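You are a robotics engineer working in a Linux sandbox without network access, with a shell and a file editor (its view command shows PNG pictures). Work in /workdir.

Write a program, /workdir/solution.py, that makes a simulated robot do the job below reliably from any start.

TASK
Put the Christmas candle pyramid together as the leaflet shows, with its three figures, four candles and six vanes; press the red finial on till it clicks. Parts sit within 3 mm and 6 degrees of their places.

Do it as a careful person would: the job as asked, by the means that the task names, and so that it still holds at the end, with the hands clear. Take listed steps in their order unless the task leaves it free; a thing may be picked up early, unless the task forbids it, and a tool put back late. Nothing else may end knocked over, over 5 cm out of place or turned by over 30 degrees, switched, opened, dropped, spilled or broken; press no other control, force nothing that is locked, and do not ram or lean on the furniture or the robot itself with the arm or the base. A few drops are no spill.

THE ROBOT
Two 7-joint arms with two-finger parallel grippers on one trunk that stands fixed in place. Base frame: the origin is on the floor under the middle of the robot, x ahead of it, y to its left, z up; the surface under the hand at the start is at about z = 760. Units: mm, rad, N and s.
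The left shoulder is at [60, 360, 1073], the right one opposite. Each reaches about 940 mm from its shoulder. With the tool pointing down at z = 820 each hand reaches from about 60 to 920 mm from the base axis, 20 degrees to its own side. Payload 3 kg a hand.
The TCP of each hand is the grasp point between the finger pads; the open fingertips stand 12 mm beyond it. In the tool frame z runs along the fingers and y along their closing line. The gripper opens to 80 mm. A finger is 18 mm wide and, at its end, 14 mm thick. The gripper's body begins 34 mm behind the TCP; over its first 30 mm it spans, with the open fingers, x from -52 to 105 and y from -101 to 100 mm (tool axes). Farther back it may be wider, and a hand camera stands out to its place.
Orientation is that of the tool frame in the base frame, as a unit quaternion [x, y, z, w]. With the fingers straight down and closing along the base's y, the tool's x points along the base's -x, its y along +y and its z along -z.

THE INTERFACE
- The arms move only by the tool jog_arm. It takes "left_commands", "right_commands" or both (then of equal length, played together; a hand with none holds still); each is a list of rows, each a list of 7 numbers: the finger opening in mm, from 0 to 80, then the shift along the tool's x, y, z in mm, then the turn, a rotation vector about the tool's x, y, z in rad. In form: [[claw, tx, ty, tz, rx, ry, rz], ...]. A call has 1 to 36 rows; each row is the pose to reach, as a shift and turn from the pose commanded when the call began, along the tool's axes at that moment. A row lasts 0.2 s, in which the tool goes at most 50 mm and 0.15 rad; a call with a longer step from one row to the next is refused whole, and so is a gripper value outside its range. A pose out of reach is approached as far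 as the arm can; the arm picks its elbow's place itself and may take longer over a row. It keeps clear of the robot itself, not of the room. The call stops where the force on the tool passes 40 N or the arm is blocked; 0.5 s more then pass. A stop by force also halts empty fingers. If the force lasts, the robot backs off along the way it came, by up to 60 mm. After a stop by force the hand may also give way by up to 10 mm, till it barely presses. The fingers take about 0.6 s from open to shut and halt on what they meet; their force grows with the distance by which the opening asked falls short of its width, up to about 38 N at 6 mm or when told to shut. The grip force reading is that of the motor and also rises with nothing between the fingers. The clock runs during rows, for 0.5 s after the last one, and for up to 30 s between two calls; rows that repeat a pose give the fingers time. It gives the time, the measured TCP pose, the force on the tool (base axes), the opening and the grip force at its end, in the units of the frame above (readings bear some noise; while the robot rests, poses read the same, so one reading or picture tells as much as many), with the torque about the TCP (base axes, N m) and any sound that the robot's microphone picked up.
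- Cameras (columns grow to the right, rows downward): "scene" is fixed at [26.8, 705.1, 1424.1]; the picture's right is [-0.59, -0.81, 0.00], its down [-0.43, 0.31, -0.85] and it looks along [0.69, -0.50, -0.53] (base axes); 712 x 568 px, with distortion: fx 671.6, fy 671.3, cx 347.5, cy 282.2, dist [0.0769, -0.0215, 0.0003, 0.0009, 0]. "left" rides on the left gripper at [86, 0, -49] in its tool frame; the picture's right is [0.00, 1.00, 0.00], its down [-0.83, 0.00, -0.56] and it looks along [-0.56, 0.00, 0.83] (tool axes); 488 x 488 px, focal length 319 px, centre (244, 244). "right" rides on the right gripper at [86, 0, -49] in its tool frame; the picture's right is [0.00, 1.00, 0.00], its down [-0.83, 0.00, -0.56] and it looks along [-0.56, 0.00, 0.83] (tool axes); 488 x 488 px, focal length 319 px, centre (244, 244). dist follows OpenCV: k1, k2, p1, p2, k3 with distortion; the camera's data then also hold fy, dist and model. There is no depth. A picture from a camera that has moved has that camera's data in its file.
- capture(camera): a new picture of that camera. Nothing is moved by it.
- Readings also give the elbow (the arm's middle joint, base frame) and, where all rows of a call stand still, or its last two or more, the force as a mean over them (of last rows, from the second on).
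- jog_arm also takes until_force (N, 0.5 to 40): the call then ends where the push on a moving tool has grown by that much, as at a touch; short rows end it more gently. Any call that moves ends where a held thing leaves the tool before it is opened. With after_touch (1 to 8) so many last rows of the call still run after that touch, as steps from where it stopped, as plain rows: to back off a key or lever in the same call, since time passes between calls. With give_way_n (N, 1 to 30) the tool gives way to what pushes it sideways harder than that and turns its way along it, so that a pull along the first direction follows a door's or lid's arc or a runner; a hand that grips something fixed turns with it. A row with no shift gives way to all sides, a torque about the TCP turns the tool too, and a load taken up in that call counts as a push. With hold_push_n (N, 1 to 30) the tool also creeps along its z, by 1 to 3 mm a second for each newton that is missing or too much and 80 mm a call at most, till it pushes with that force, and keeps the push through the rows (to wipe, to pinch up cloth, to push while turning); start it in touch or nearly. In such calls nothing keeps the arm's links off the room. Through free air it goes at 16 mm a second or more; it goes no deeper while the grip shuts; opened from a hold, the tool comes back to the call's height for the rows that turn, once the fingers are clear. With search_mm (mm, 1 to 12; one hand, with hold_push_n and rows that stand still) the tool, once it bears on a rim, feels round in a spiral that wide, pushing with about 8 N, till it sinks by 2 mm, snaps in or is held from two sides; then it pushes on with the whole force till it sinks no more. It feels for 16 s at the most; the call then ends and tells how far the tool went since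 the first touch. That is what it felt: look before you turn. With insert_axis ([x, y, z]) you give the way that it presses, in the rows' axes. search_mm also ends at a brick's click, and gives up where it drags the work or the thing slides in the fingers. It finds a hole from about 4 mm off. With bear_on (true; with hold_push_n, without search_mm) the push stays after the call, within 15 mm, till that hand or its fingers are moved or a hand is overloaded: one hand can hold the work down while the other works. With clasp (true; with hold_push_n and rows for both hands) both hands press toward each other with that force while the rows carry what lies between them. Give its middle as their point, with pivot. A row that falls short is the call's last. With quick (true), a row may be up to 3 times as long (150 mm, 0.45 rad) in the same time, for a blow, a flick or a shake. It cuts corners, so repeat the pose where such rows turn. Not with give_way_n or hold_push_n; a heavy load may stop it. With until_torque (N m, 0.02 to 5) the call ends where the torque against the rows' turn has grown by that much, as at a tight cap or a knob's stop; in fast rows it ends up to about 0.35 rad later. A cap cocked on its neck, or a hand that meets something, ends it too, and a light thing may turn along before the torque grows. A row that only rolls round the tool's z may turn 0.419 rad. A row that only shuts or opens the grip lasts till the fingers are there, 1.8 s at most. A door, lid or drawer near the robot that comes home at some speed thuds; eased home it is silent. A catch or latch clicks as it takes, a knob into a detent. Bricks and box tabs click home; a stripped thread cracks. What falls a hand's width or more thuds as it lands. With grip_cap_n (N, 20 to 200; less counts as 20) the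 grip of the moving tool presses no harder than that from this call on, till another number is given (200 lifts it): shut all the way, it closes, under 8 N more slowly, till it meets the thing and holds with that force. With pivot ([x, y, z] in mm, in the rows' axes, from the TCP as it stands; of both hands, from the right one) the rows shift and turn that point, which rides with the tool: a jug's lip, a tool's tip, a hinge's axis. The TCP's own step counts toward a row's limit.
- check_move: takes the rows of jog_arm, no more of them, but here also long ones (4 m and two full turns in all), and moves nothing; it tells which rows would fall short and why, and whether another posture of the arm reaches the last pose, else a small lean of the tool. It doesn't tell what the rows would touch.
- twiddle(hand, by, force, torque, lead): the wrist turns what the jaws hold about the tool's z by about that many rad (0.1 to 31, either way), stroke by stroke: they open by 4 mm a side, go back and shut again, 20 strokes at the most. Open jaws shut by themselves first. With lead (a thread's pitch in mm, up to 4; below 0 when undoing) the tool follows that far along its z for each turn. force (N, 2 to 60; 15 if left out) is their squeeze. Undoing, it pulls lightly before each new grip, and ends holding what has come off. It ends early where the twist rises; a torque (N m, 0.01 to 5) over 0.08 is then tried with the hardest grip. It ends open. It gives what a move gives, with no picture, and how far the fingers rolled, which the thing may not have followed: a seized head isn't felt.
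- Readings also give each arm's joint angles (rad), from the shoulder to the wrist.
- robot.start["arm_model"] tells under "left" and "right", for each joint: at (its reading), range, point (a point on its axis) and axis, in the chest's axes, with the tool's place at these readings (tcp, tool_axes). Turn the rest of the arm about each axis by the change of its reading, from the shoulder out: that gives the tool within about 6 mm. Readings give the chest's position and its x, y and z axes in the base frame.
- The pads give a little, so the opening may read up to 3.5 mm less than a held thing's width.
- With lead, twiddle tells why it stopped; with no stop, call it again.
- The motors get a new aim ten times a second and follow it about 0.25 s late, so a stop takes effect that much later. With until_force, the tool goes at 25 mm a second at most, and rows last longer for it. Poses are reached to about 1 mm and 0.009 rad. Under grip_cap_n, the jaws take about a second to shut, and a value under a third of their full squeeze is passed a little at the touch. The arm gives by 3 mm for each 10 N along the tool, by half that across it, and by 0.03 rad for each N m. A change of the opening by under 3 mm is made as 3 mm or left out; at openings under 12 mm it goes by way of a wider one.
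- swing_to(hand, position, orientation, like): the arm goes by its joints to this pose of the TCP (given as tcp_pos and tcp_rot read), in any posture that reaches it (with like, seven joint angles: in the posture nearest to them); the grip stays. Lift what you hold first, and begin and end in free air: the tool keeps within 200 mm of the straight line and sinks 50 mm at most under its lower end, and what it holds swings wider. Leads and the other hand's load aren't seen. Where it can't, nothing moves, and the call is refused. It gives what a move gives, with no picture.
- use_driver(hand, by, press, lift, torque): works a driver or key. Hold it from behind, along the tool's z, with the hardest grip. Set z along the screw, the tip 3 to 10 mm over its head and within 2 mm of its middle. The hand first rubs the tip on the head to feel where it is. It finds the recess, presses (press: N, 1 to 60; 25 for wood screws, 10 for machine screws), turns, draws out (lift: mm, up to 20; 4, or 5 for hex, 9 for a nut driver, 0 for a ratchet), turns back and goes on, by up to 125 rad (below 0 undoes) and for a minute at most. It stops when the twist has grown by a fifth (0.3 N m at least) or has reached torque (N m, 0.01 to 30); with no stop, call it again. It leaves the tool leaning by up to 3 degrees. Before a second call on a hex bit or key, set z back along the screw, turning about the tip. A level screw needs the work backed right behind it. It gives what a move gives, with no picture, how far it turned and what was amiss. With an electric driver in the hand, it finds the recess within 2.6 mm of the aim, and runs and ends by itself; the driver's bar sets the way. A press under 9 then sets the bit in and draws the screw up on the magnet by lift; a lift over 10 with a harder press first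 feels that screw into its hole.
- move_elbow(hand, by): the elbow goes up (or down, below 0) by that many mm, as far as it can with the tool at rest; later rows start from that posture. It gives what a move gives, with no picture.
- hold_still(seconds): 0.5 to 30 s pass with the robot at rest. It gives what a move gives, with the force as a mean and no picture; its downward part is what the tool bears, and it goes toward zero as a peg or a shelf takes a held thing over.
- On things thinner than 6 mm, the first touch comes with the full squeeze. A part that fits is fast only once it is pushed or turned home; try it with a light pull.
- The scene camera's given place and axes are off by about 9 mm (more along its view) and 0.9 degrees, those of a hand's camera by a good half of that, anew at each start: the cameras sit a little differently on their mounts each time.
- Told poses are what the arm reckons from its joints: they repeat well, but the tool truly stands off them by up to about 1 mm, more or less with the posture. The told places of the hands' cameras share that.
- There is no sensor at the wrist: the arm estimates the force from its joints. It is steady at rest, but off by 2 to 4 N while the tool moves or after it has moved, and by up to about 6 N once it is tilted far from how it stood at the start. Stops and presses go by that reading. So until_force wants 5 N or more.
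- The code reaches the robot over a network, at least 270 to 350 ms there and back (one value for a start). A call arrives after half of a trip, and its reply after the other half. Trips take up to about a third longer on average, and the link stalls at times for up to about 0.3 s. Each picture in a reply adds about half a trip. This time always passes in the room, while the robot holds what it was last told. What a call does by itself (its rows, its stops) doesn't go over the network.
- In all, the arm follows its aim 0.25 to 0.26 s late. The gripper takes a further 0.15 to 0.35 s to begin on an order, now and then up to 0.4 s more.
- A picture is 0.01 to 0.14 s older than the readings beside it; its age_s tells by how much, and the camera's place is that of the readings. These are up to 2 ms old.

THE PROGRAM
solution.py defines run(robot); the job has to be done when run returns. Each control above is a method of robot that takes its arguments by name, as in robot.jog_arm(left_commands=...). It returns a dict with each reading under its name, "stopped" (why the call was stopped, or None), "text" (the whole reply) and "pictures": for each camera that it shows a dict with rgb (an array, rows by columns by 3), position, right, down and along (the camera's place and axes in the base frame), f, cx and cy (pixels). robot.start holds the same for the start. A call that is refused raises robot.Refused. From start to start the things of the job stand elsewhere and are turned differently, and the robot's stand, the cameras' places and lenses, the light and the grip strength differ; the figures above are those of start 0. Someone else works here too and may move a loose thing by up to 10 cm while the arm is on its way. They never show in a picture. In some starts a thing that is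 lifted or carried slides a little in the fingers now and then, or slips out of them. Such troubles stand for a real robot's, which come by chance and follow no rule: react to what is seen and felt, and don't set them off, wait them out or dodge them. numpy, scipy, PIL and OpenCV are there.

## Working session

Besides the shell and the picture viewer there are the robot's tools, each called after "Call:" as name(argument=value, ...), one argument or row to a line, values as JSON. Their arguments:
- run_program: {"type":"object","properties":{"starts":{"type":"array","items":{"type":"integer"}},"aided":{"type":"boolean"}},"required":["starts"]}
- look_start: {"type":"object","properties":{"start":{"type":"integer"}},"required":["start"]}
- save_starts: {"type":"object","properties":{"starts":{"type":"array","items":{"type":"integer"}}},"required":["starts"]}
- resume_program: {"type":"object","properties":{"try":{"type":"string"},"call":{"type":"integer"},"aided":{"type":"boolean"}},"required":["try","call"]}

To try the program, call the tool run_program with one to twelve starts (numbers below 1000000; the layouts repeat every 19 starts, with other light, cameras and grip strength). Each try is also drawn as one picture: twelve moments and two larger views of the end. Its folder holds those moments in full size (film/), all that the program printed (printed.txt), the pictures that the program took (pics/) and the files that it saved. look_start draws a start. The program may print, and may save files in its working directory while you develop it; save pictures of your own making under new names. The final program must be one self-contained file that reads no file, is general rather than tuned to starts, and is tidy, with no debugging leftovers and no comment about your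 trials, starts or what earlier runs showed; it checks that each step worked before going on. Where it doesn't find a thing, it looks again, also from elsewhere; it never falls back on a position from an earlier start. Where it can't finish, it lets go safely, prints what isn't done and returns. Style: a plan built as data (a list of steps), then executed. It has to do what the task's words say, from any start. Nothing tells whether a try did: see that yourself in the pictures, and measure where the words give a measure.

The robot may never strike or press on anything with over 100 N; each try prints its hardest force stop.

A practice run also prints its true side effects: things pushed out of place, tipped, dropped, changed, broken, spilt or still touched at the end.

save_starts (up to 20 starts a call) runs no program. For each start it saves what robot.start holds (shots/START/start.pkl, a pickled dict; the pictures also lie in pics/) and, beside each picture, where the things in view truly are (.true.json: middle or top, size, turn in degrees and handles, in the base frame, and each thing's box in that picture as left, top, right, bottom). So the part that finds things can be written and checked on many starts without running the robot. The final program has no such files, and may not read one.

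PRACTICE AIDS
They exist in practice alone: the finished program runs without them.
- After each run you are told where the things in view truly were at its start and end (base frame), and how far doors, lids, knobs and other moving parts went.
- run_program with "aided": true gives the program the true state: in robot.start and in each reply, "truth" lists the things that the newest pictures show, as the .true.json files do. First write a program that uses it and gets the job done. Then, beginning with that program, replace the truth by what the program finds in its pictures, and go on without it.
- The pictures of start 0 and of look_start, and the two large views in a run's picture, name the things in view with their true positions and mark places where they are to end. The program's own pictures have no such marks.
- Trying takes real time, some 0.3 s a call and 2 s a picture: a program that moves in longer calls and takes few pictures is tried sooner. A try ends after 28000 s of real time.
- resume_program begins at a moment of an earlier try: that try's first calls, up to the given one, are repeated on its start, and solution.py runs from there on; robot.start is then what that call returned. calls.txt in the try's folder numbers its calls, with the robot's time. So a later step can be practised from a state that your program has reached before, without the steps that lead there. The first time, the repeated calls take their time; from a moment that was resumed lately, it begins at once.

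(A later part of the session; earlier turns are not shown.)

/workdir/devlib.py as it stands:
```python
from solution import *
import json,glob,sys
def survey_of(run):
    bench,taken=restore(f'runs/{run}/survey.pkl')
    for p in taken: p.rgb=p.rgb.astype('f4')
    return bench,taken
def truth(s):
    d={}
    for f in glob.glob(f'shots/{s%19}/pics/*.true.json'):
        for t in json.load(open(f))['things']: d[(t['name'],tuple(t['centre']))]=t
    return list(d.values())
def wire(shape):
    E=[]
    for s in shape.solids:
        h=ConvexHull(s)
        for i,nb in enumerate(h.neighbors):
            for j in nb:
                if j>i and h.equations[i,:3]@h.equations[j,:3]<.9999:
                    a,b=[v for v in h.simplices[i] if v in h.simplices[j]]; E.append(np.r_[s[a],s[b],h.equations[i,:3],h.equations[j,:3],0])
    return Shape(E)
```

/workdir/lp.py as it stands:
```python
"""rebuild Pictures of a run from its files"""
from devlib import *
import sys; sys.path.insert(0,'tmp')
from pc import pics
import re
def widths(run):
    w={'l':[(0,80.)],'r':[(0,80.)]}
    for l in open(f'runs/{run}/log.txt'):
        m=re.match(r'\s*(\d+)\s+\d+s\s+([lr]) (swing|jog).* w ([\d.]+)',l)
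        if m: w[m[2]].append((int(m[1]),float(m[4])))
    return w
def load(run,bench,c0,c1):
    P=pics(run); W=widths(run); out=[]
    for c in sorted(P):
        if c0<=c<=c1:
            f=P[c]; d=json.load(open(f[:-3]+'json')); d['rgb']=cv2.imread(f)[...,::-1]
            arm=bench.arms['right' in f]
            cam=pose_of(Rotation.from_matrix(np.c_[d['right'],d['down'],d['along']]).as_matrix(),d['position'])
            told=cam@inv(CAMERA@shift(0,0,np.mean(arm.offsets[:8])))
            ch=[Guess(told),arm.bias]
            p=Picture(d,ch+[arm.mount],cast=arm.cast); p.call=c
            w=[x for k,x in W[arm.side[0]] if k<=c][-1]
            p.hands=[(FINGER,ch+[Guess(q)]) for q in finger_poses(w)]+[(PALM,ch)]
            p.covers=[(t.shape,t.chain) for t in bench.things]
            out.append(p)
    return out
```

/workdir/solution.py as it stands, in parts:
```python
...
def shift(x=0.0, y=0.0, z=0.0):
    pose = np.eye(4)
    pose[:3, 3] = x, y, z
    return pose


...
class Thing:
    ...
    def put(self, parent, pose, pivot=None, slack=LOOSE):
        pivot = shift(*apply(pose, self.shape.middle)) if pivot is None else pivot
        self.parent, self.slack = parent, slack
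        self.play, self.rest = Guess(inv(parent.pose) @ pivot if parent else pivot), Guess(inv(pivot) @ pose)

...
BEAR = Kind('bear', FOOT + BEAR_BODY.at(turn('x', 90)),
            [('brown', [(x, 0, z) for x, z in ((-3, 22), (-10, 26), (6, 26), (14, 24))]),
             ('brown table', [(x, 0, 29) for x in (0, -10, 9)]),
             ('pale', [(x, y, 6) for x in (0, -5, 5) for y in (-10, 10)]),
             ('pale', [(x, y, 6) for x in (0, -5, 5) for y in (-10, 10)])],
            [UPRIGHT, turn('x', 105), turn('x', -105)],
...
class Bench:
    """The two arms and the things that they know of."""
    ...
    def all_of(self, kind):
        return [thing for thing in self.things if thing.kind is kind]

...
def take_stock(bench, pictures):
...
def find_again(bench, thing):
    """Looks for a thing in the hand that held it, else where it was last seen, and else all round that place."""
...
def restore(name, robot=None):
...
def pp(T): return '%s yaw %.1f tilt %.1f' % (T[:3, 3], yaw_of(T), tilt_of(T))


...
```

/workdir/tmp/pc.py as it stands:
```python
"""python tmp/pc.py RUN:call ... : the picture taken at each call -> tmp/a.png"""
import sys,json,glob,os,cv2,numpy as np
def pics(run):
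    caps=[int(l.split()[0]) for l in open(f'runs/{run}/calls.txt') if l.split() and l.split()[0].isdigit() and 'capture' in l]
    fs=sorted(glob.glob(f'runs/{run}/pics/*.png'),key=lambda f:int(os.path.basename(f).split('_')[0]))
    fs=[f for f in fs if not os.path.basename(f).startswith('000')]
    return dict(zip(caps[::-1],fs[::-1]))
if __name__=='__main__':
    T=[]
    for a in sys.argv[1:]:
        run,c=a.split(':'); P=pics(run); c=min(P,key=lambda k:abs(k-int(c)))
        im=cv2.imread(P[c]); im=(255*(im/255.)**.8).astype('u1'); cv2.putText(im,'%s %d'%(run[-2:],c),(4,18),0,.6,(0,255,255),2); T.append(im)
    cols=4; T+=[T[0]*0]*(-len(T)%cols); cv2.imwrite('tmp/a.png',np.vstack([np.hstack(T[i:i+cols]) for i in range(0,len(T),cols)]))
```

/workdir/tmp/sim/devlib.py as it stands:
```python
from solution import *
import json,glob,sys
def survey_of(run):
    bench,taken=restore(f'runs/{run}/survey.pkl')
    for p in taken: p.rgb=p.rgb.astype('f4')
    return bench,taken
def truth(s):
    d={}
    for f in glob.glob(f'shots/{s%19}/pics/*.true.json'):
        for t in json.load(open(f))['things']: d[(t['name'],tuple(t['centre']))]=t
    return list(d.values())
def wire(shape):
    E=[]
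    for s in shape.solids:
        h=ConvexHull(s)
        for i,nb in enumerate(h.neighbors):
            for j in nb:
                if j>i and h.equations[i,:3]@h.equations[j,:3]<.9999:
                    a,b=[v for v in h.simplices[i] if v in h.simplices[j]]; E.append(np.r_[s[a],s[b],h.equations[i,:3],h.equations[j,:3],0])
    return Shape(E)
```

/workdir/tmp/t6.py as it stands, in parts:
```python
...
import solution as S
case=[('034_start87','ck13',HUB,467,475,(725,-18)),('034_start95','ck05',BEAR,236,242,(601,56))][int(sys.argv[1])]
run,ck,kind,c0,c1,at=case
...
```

```bash
cd /workdir && awk '$1>=690 && $1<=722' runs/034_start97/log.txt | cut -c1-220 | grep -v "choose NONE"; echo; awk '$1>=636 && $1<=662' runs/034_start81/log.txt | cut -c1-220 | grep -v "choose NONE" | grep -v swing; ./py tmp/pc.py 034_start97:699 034_start97:701 034_start97:703 034_start97:706 034_start97:709 034_start97:710 034_start81:655 034_start81:656
```

```text
 691  1260s   track vane  0.73 n2 in hand [-0.92 -0.4   2.51  0.05  1.18  0.64] on host [ -29.69    0.21   16.98   -1.32   -0.68 -179.3 ]
 692  1264s     l jog_arm 8  tcp [746.8 268.5 969. ] F [-1.4 -2.9  3.6] w 18.6 
 694  1264s   track vane  0.71 n12 [765.87 148.51 955.56] yaw 98.2 tilt 3.8 on host [-30.38  -0.31  17.48  -4.     4.22 179.3 ]
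 694  1264s choose vane cost 9.3 [ 874.07 -396.88  780.03] yaw -166.1 tilt 149.6 r[w13 o29 at [  0  -1 -24] lean 16 az 205] => l[w2 o18 at [61  2 12] lean 61 az 166] -> l[w2 o18 at [61  2 12] lean 76 az 185]
 695  1272s     r swing  tcp [ 846. -141. 1002.] q [0.09 0.79 0.22 1.2  0.14 0.84 0.61] d 0.3 err 0.01 late 0.8 w 18.1  
 696  1273s     r swing  tcp [ 862.7 -415.5  849.9] q [-0.06  0.98 -0.04  1.2   0.27  0.74  0.72] d 0.3 err 0.01 late 0.0 w 18.1  
 697  1273s   track vane  0.69 n3 [ 875.02 -396.18  780.04] yaw -166.4 tilt 150.6
 698  1276s     r jog_arm 5  tcp [ 870.5 -411.4  820.8] F [-0.2  0.3  1.2] w 29.2 
 699  1276s   track vane  0.64 n3 [ 874.62 -395.84  780.8 ] yaw -166.4 tilt 152.1
 700  1278s     r jog_arm 5 {'until_force': 10} tcp [ 874.8 -407.5  801.3] F [ 1.1 -0.6  3.2] w 29.2 
 701  1280s     r jog_arm 1  tcp [ 874.8 -407.8  801.8] F [ 1.7 -0.3  4.5] w 10.3 
 702  1281s     r jog_arm 3  tcp [ 874.9 -409.5  826.2] F [ 1.5 -0.5  1.4] w 10.5 
 703  1281s   track vane LOST 0.25 n13 in hand [0. 0. 0. 0. 0. 0.]
 703  1281s PRINT put a vane on the hub: the vane is not where it was
 704  1284s     l swing  tcp [ 677.3  269.7 1078.6] q [-0.85  0.45  0.75  1.97  1.35  1.32 -0.17] d 0.4 err 0.03 late 0.5 w 18.6  
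 705  1286s     l swing  tcp [ 664.8   54.5 1005.3] q [-0.37  0.5   0.8   1.89  0.71  0.71  0.01] d 0.6 err 0.02 late -0.2 w 18.6  
 706  1288s     l swing  tcp [ 566.3 -215.5 1102.7] q [0.1  0.54 0.85 1.82 0.09 0.08 0.17] d 0.6 err 0.02 late 0.0 w 18.6  
 707  1290s     l swing  tcp [ 716.  -215.4  912.6] q [ 0.23  1.19  0.75  1.21 -0.03  0.17 -0.09] d 0.6 err 0.05 late 0.1 w 18.6  
 710  1290s   track vane LOST 0.45 n32 in hand [0. 0. 0. 0. 0. 0.]
 711  1299s     r jog_arm 16 {'until_force': 6} tcp [ 874.3 -409.9  792.3] F [ 0.9 -0.2  0. ] w 0.0 STOP stopped in row 10 (right hand): the held thing left the tool; the commanded pose is now the measured one
 711  1299s PRINT put a vane on the hub: the vane is not where it was
 712  1302s     r jog_arm 8 {'until_force': 14} tcp [ 870.8 -411.9  831.8] F [1.  0.2 0.3] w 0.0 
 713  1304s     r swing  tcp [ 723.7 -408.1  955. ] q [-0.16  0.41  0.09  1.87 -0.03  0.71 -0.07] d 0.8 err 0.03 late -0.0 w 0.0  
 715  1309s     r swing  tcp [ 789.  -510.7  951.2] q [-0.25  0.58  0.03  1.66  0.38  0.59 -2.31] d 2.2 err 0.06 late 0.5 w 0.0  
 717  1312s     r swing  tcp [ 876.4 -326.4  968.9] q [ 0.03  0.94  0.12  0.95 -0.43  1.1  -3.15] d 0.8 err 0.01 late 0.4 w 0.0  
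 718  1312s seek vane [('1.08', [854, -414, 773], 150)]
 718  1312s choose vane cost 9.0 [ 866.53 -379.93  779.71] yaw -106.6 tilt 149.9 r[w12 o28 at [  0   3 -20] lean 42 az 160] => l[w2 o18 at [61 -2 11] lean 89 az 186] -> l[w2 o18 at [61 -2 11] lean 105 az 132]
 719  1324s     l swing  tcp [ 566.7   95.2 1189.2] q [ 0.07 -0.17  0.36  2.05  0.23  0.94 -0.15] d 1.4 err 0.05 late 0.7 w 18.6  
 720  1326s     l swing  tcp [ 501.   439.4 1080.3] q [-0.18 -0.3   0.    2.38  0.    1.07 -0.18] d 0.4 err 0.00 late 0.7 w 18.6  
 721  1329s     r swing  tcp [ 839.7 -371.1  837. ] q [ 0.07  0.89 -0.2   1.53 -1.14  0.09 -1.57] d 1.6 err 0.02 late -0.2 w 0.0  
 722  1329s   track vane  0.86 n2 [ 866.85 -379.96  781.31] yaw -106.8 tilt 151.8

 636  1176s   track vane  0.56 n3 in hand [-6.21  0.08  3.37 -2.51 -1.   -1.07]
 637  1180s     r jog_arm 7  tcp [ 676.2 -100.7  933.6] F [ 0.9 -3.  -1. ] w 17.9 
 638  1180s   track vane  0.56 n3 in hand [-6.18  0.16  3.43 -2.58 -0.98 -1.14]
 639  1183s     r jog_arm 5 {'until_force': 10} tcp [666.7 -88.6 918.9] F [ 2.1 -3.5  0. ] w 17.9 
 640  1184s     r jog_arm 1  tcp [666.7 -88.7 918.9] F [ 0.8 -3.   0.3] w 1.7 
 641  1187s     l jog_arm 9  tcp [598.9 -29.4 930.7] F [ 1.3 -5.   2.9] w 47.6 
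 642  1187s   track vane  0.75 n2 in hand [ 0.18  0.24 -2.54 -0.2   0.59  0.78]
 642  1187s choose vane cost 0.7 [644.4  -60.65 871.01] yaw -66.0 tilt 70.8 inhand  -> r[w3 o19 at [59  1 12] lean 83 az 276]
 650  1199s   track vane  0.67 n12 in hand [ 5.78  0.35 -4.88 -0.08 -1.74 -0.46] on host [33.87 -3.57 80.09  1.1   1.38 -1.9 ]
 651  1206s     r jog_arm 12 {'until_force': 10} tcp [766.1  35.8 986.1] F [ 1.7 -4.4 -0.7] w 1.4 
 653  1206s   track vane  0.66 n12 in hand [ 5.08  0.39 -3.99 -0.14 -1.92 -0.34] on host [29.67 -0.64 35.26 -0.12  0.4   0.08]
 654  1210s     r jog_arm 4 {'until_force': 10} tcp [766.6  36.3 987.3] F [ 0.9 -3.8  0.1] w 1.4 
 656  1210s   track vane  0.65 n12 in hand [ 5.02  0.38 -3.99  0.   -1.78 -0.3 ] on host [29.51 -0.15 35.27 -0.15 -0.5   0.25]
 657  1217s     r jog_arm 11 {'until_force': 7} tcp [766.4  35.4 968. ] F [ 0.6 -4.   3.3] w 1.4 
 659  1217s   track vane  0.72 n2 in hand [ 4.6   0.26 -3.53 -0.39 -1.55 -0.06] on host [29.31 -0.24 17.13  0.02 -1.05  0.18]
 660  1221s     r jog_arm 9  tcp [773.1 -32.  976.9] F [ 1.9 -2.7 -1.5] w 18.5 
 662  1221s   track vane LOST 0.45 n12 [767.42  91.01 954.2 ] yaw -96.1 tilt 0.4 on host [29.31 -0.24 17.13  0.02 -1.05  0.18]
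 662  1221s PRINT put a vane on the hub: the vane is not where it was
```

View /workdir/tmp/a.png

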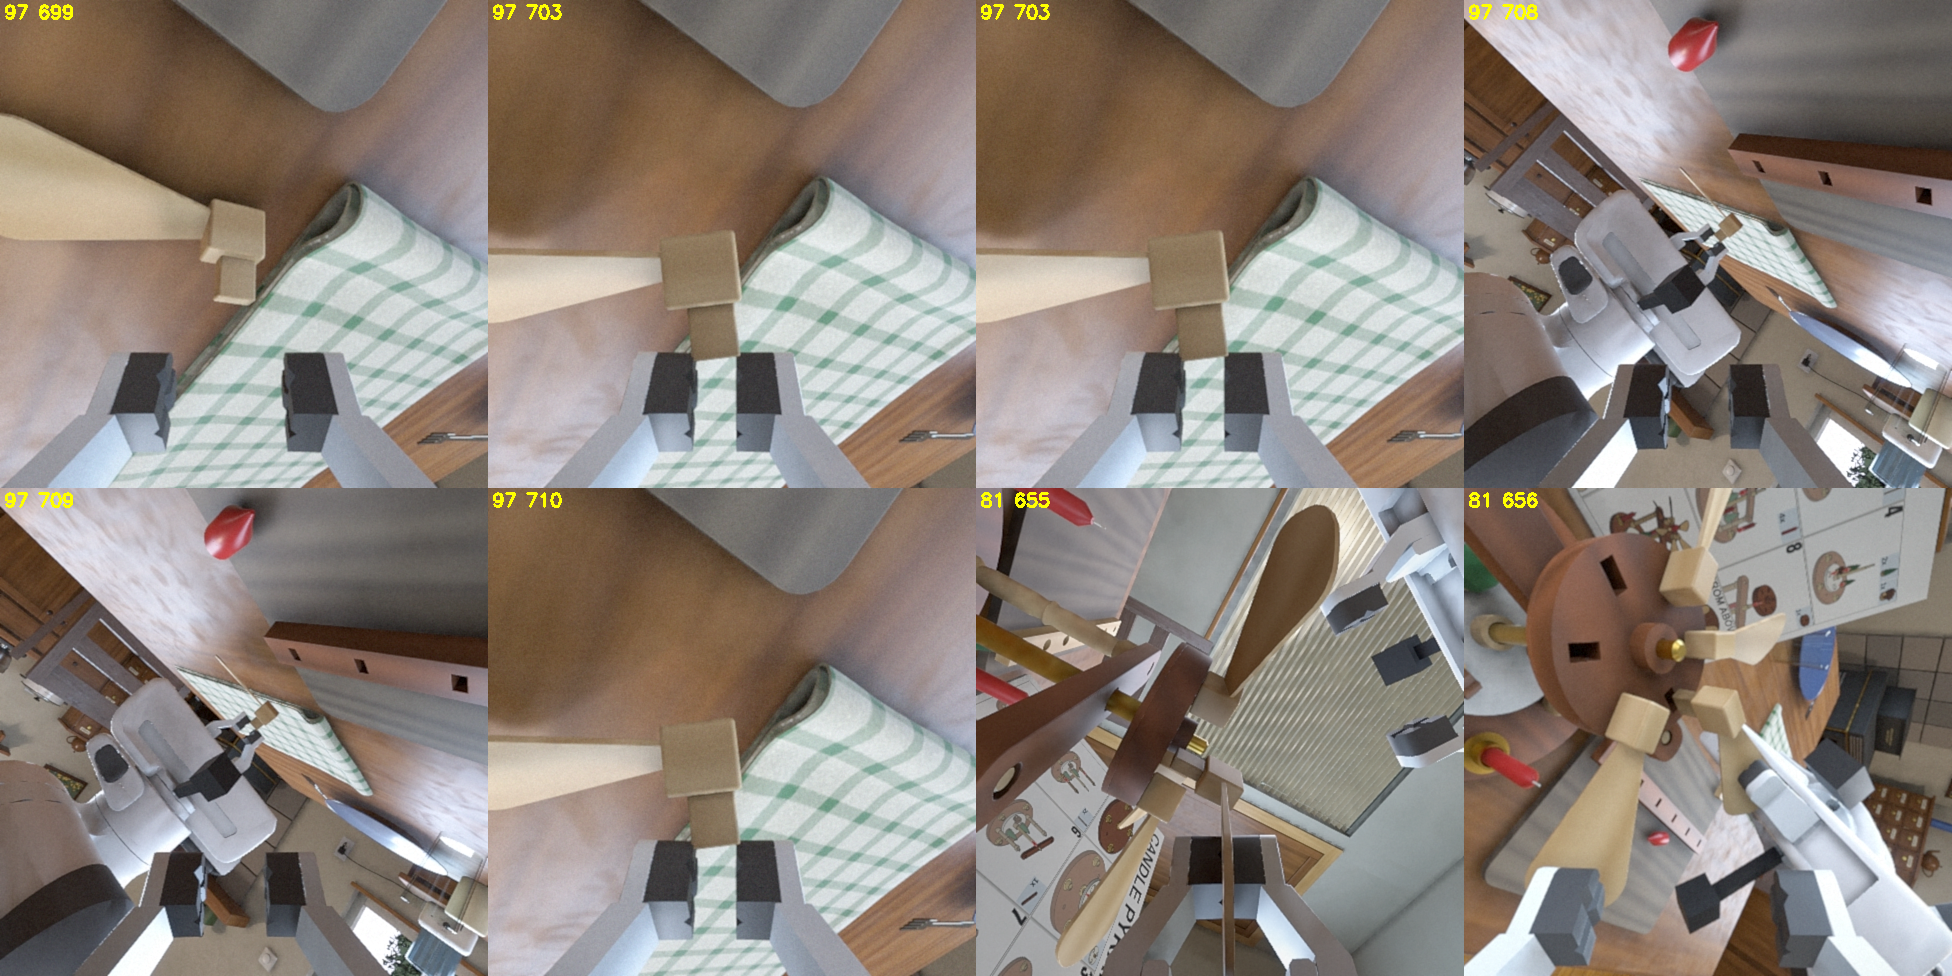

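```bash
cd /workdir && cat > tmp/t8.py <<'E'
from lp import *
import solution as S
b=restore('runs/034_start95/ck05.pkl')[0]; t=b.all_of(BEAR)[0]; t.put(b.arms[1],shift(601,56,800)); b.arms[1].held=t; b.arms[1].width=0.0
S.look_closer=lambda bench,*a,**k: (print('look',len(bench.fixed)),load('034_start95',bench,236,242))[1]
Bench.park=lambda s,a: print('park',a.side)
find_again(b,t); print(pp(t.pose),t.parent,len(b.fixed),b.arms[1].held,len(b.things))
E
./py tmp/t8.py; cat > tmp/t9.py <<'E'
from lp import *
import solution as S
for run in sys.argv[1:]:
    b,taken=survey_of(run); old=b.things[1:]; b.things=b.things[:1]
    for p in taken: p.covers=[(b.things[0].shape,b.things[0].chain)]
    S.look_closer=lambda *a,**k: (print('closer',end=' '),[])[1]; S.sweep=lambda *a: print('SWEEP')
    take_stock(b,taken[4:]); print(run,len(old),len(b.things)-1,'min score %.2f'%min(getattr(t,'score',9) for t in b.things[1:]),'max move %.1f'%max(min(np.linalg.norm(t.middle-o.middle) for o in old if o.kind is t.kind) for t in b.things[1:]),flush=True)
E
ls runs/*/survey.pkl | head -12; (./py tmp/t9.py 013_start25 > tmp/a.txt 2>&1 &); ./py tmp/t9.py 013_start27; cat tmp/a.txt; cat dev.json
```

```text
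park left
park right
look 3
[627.17  55.01 773.15] yaw 3.7 tilt 79.7 None 2 None 26
runs/011_start13/survey.pkl
runs/012_start23/survey.pkl
runs/013_start20/survey.pkl
runs/013_start22/survey.pkl
runs/013_start25/survey.pkl
runs/013_start27/survey.pkl
runs/013_start34/survey.pkl
runs/013_start37/survey.pkl
runs/015_start23/survey.pkl
runs/022_start38/survey.pkl
runs/022_start40/survey.pkl
runs/022_start43/survey.pkl
{}
Traceback (most recent call last):
  File "/workdir/tmp/t9.py", line 7, in <module>
    take_stock(b,taken[4:]); print(run,len(old),len(b.things)-1,'min score %.2f'%min(getattr(t,'score',9) for t in b.things[1:]),'max move %.1f'%max(min(np.linalg.norm(t.middle-o.middle) for o in old if o.kind is t.kind) for t in b.things[1:]),flush=True)
                                                                                                                                                 ~~~^^^^^^^^^^^^^^^^^^^^^^^^^^^^^^^^^^^^^^^^^^^^^^^^^^^^^^^^^^^^^^^^^^^^^^^^^^^^^^^^^^^^^^^^^^^^^^^
  File "/workdir/tmp/t9.py", line 7, in <genexpr>
    take_stock(b,taken[4:]); print(run,len(old),len(b.things)-1,'min score %.2f'%min(getattr(t,'score',9) for t in b.things[1:]),'max move %.1f'%max(min(np.linalg.norm(t.middle-o.middle) for o in old if o.kind is t.kind) for t in b.things[1:]),flush=True)
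                                                                                                                                                     ~~~^^^^^^^^^^^^^^^^^^^^^^^^^^^^^^^^^^^^^^^^^^^^^^^^^^^^^^^^^^^^^^^^^^^^
ValueError: min() iterable argument is empty
```

```bash
cd /workdir && sed -i 's/for o in old if o.kind is t.kind) for t/for o in old) for t/' tmp/t9.py; (./py tmp/t9.py 022_start38 > tmp/a.txt 2>&1 &); ./py tmp/t9.py 022_start40; sleep 8; cat tmp/a.txt
```

```text
022_start40 25 25 min score 0.87 max move 0.1
022_start38 25 25 min score 0.72 max move 0.2
```

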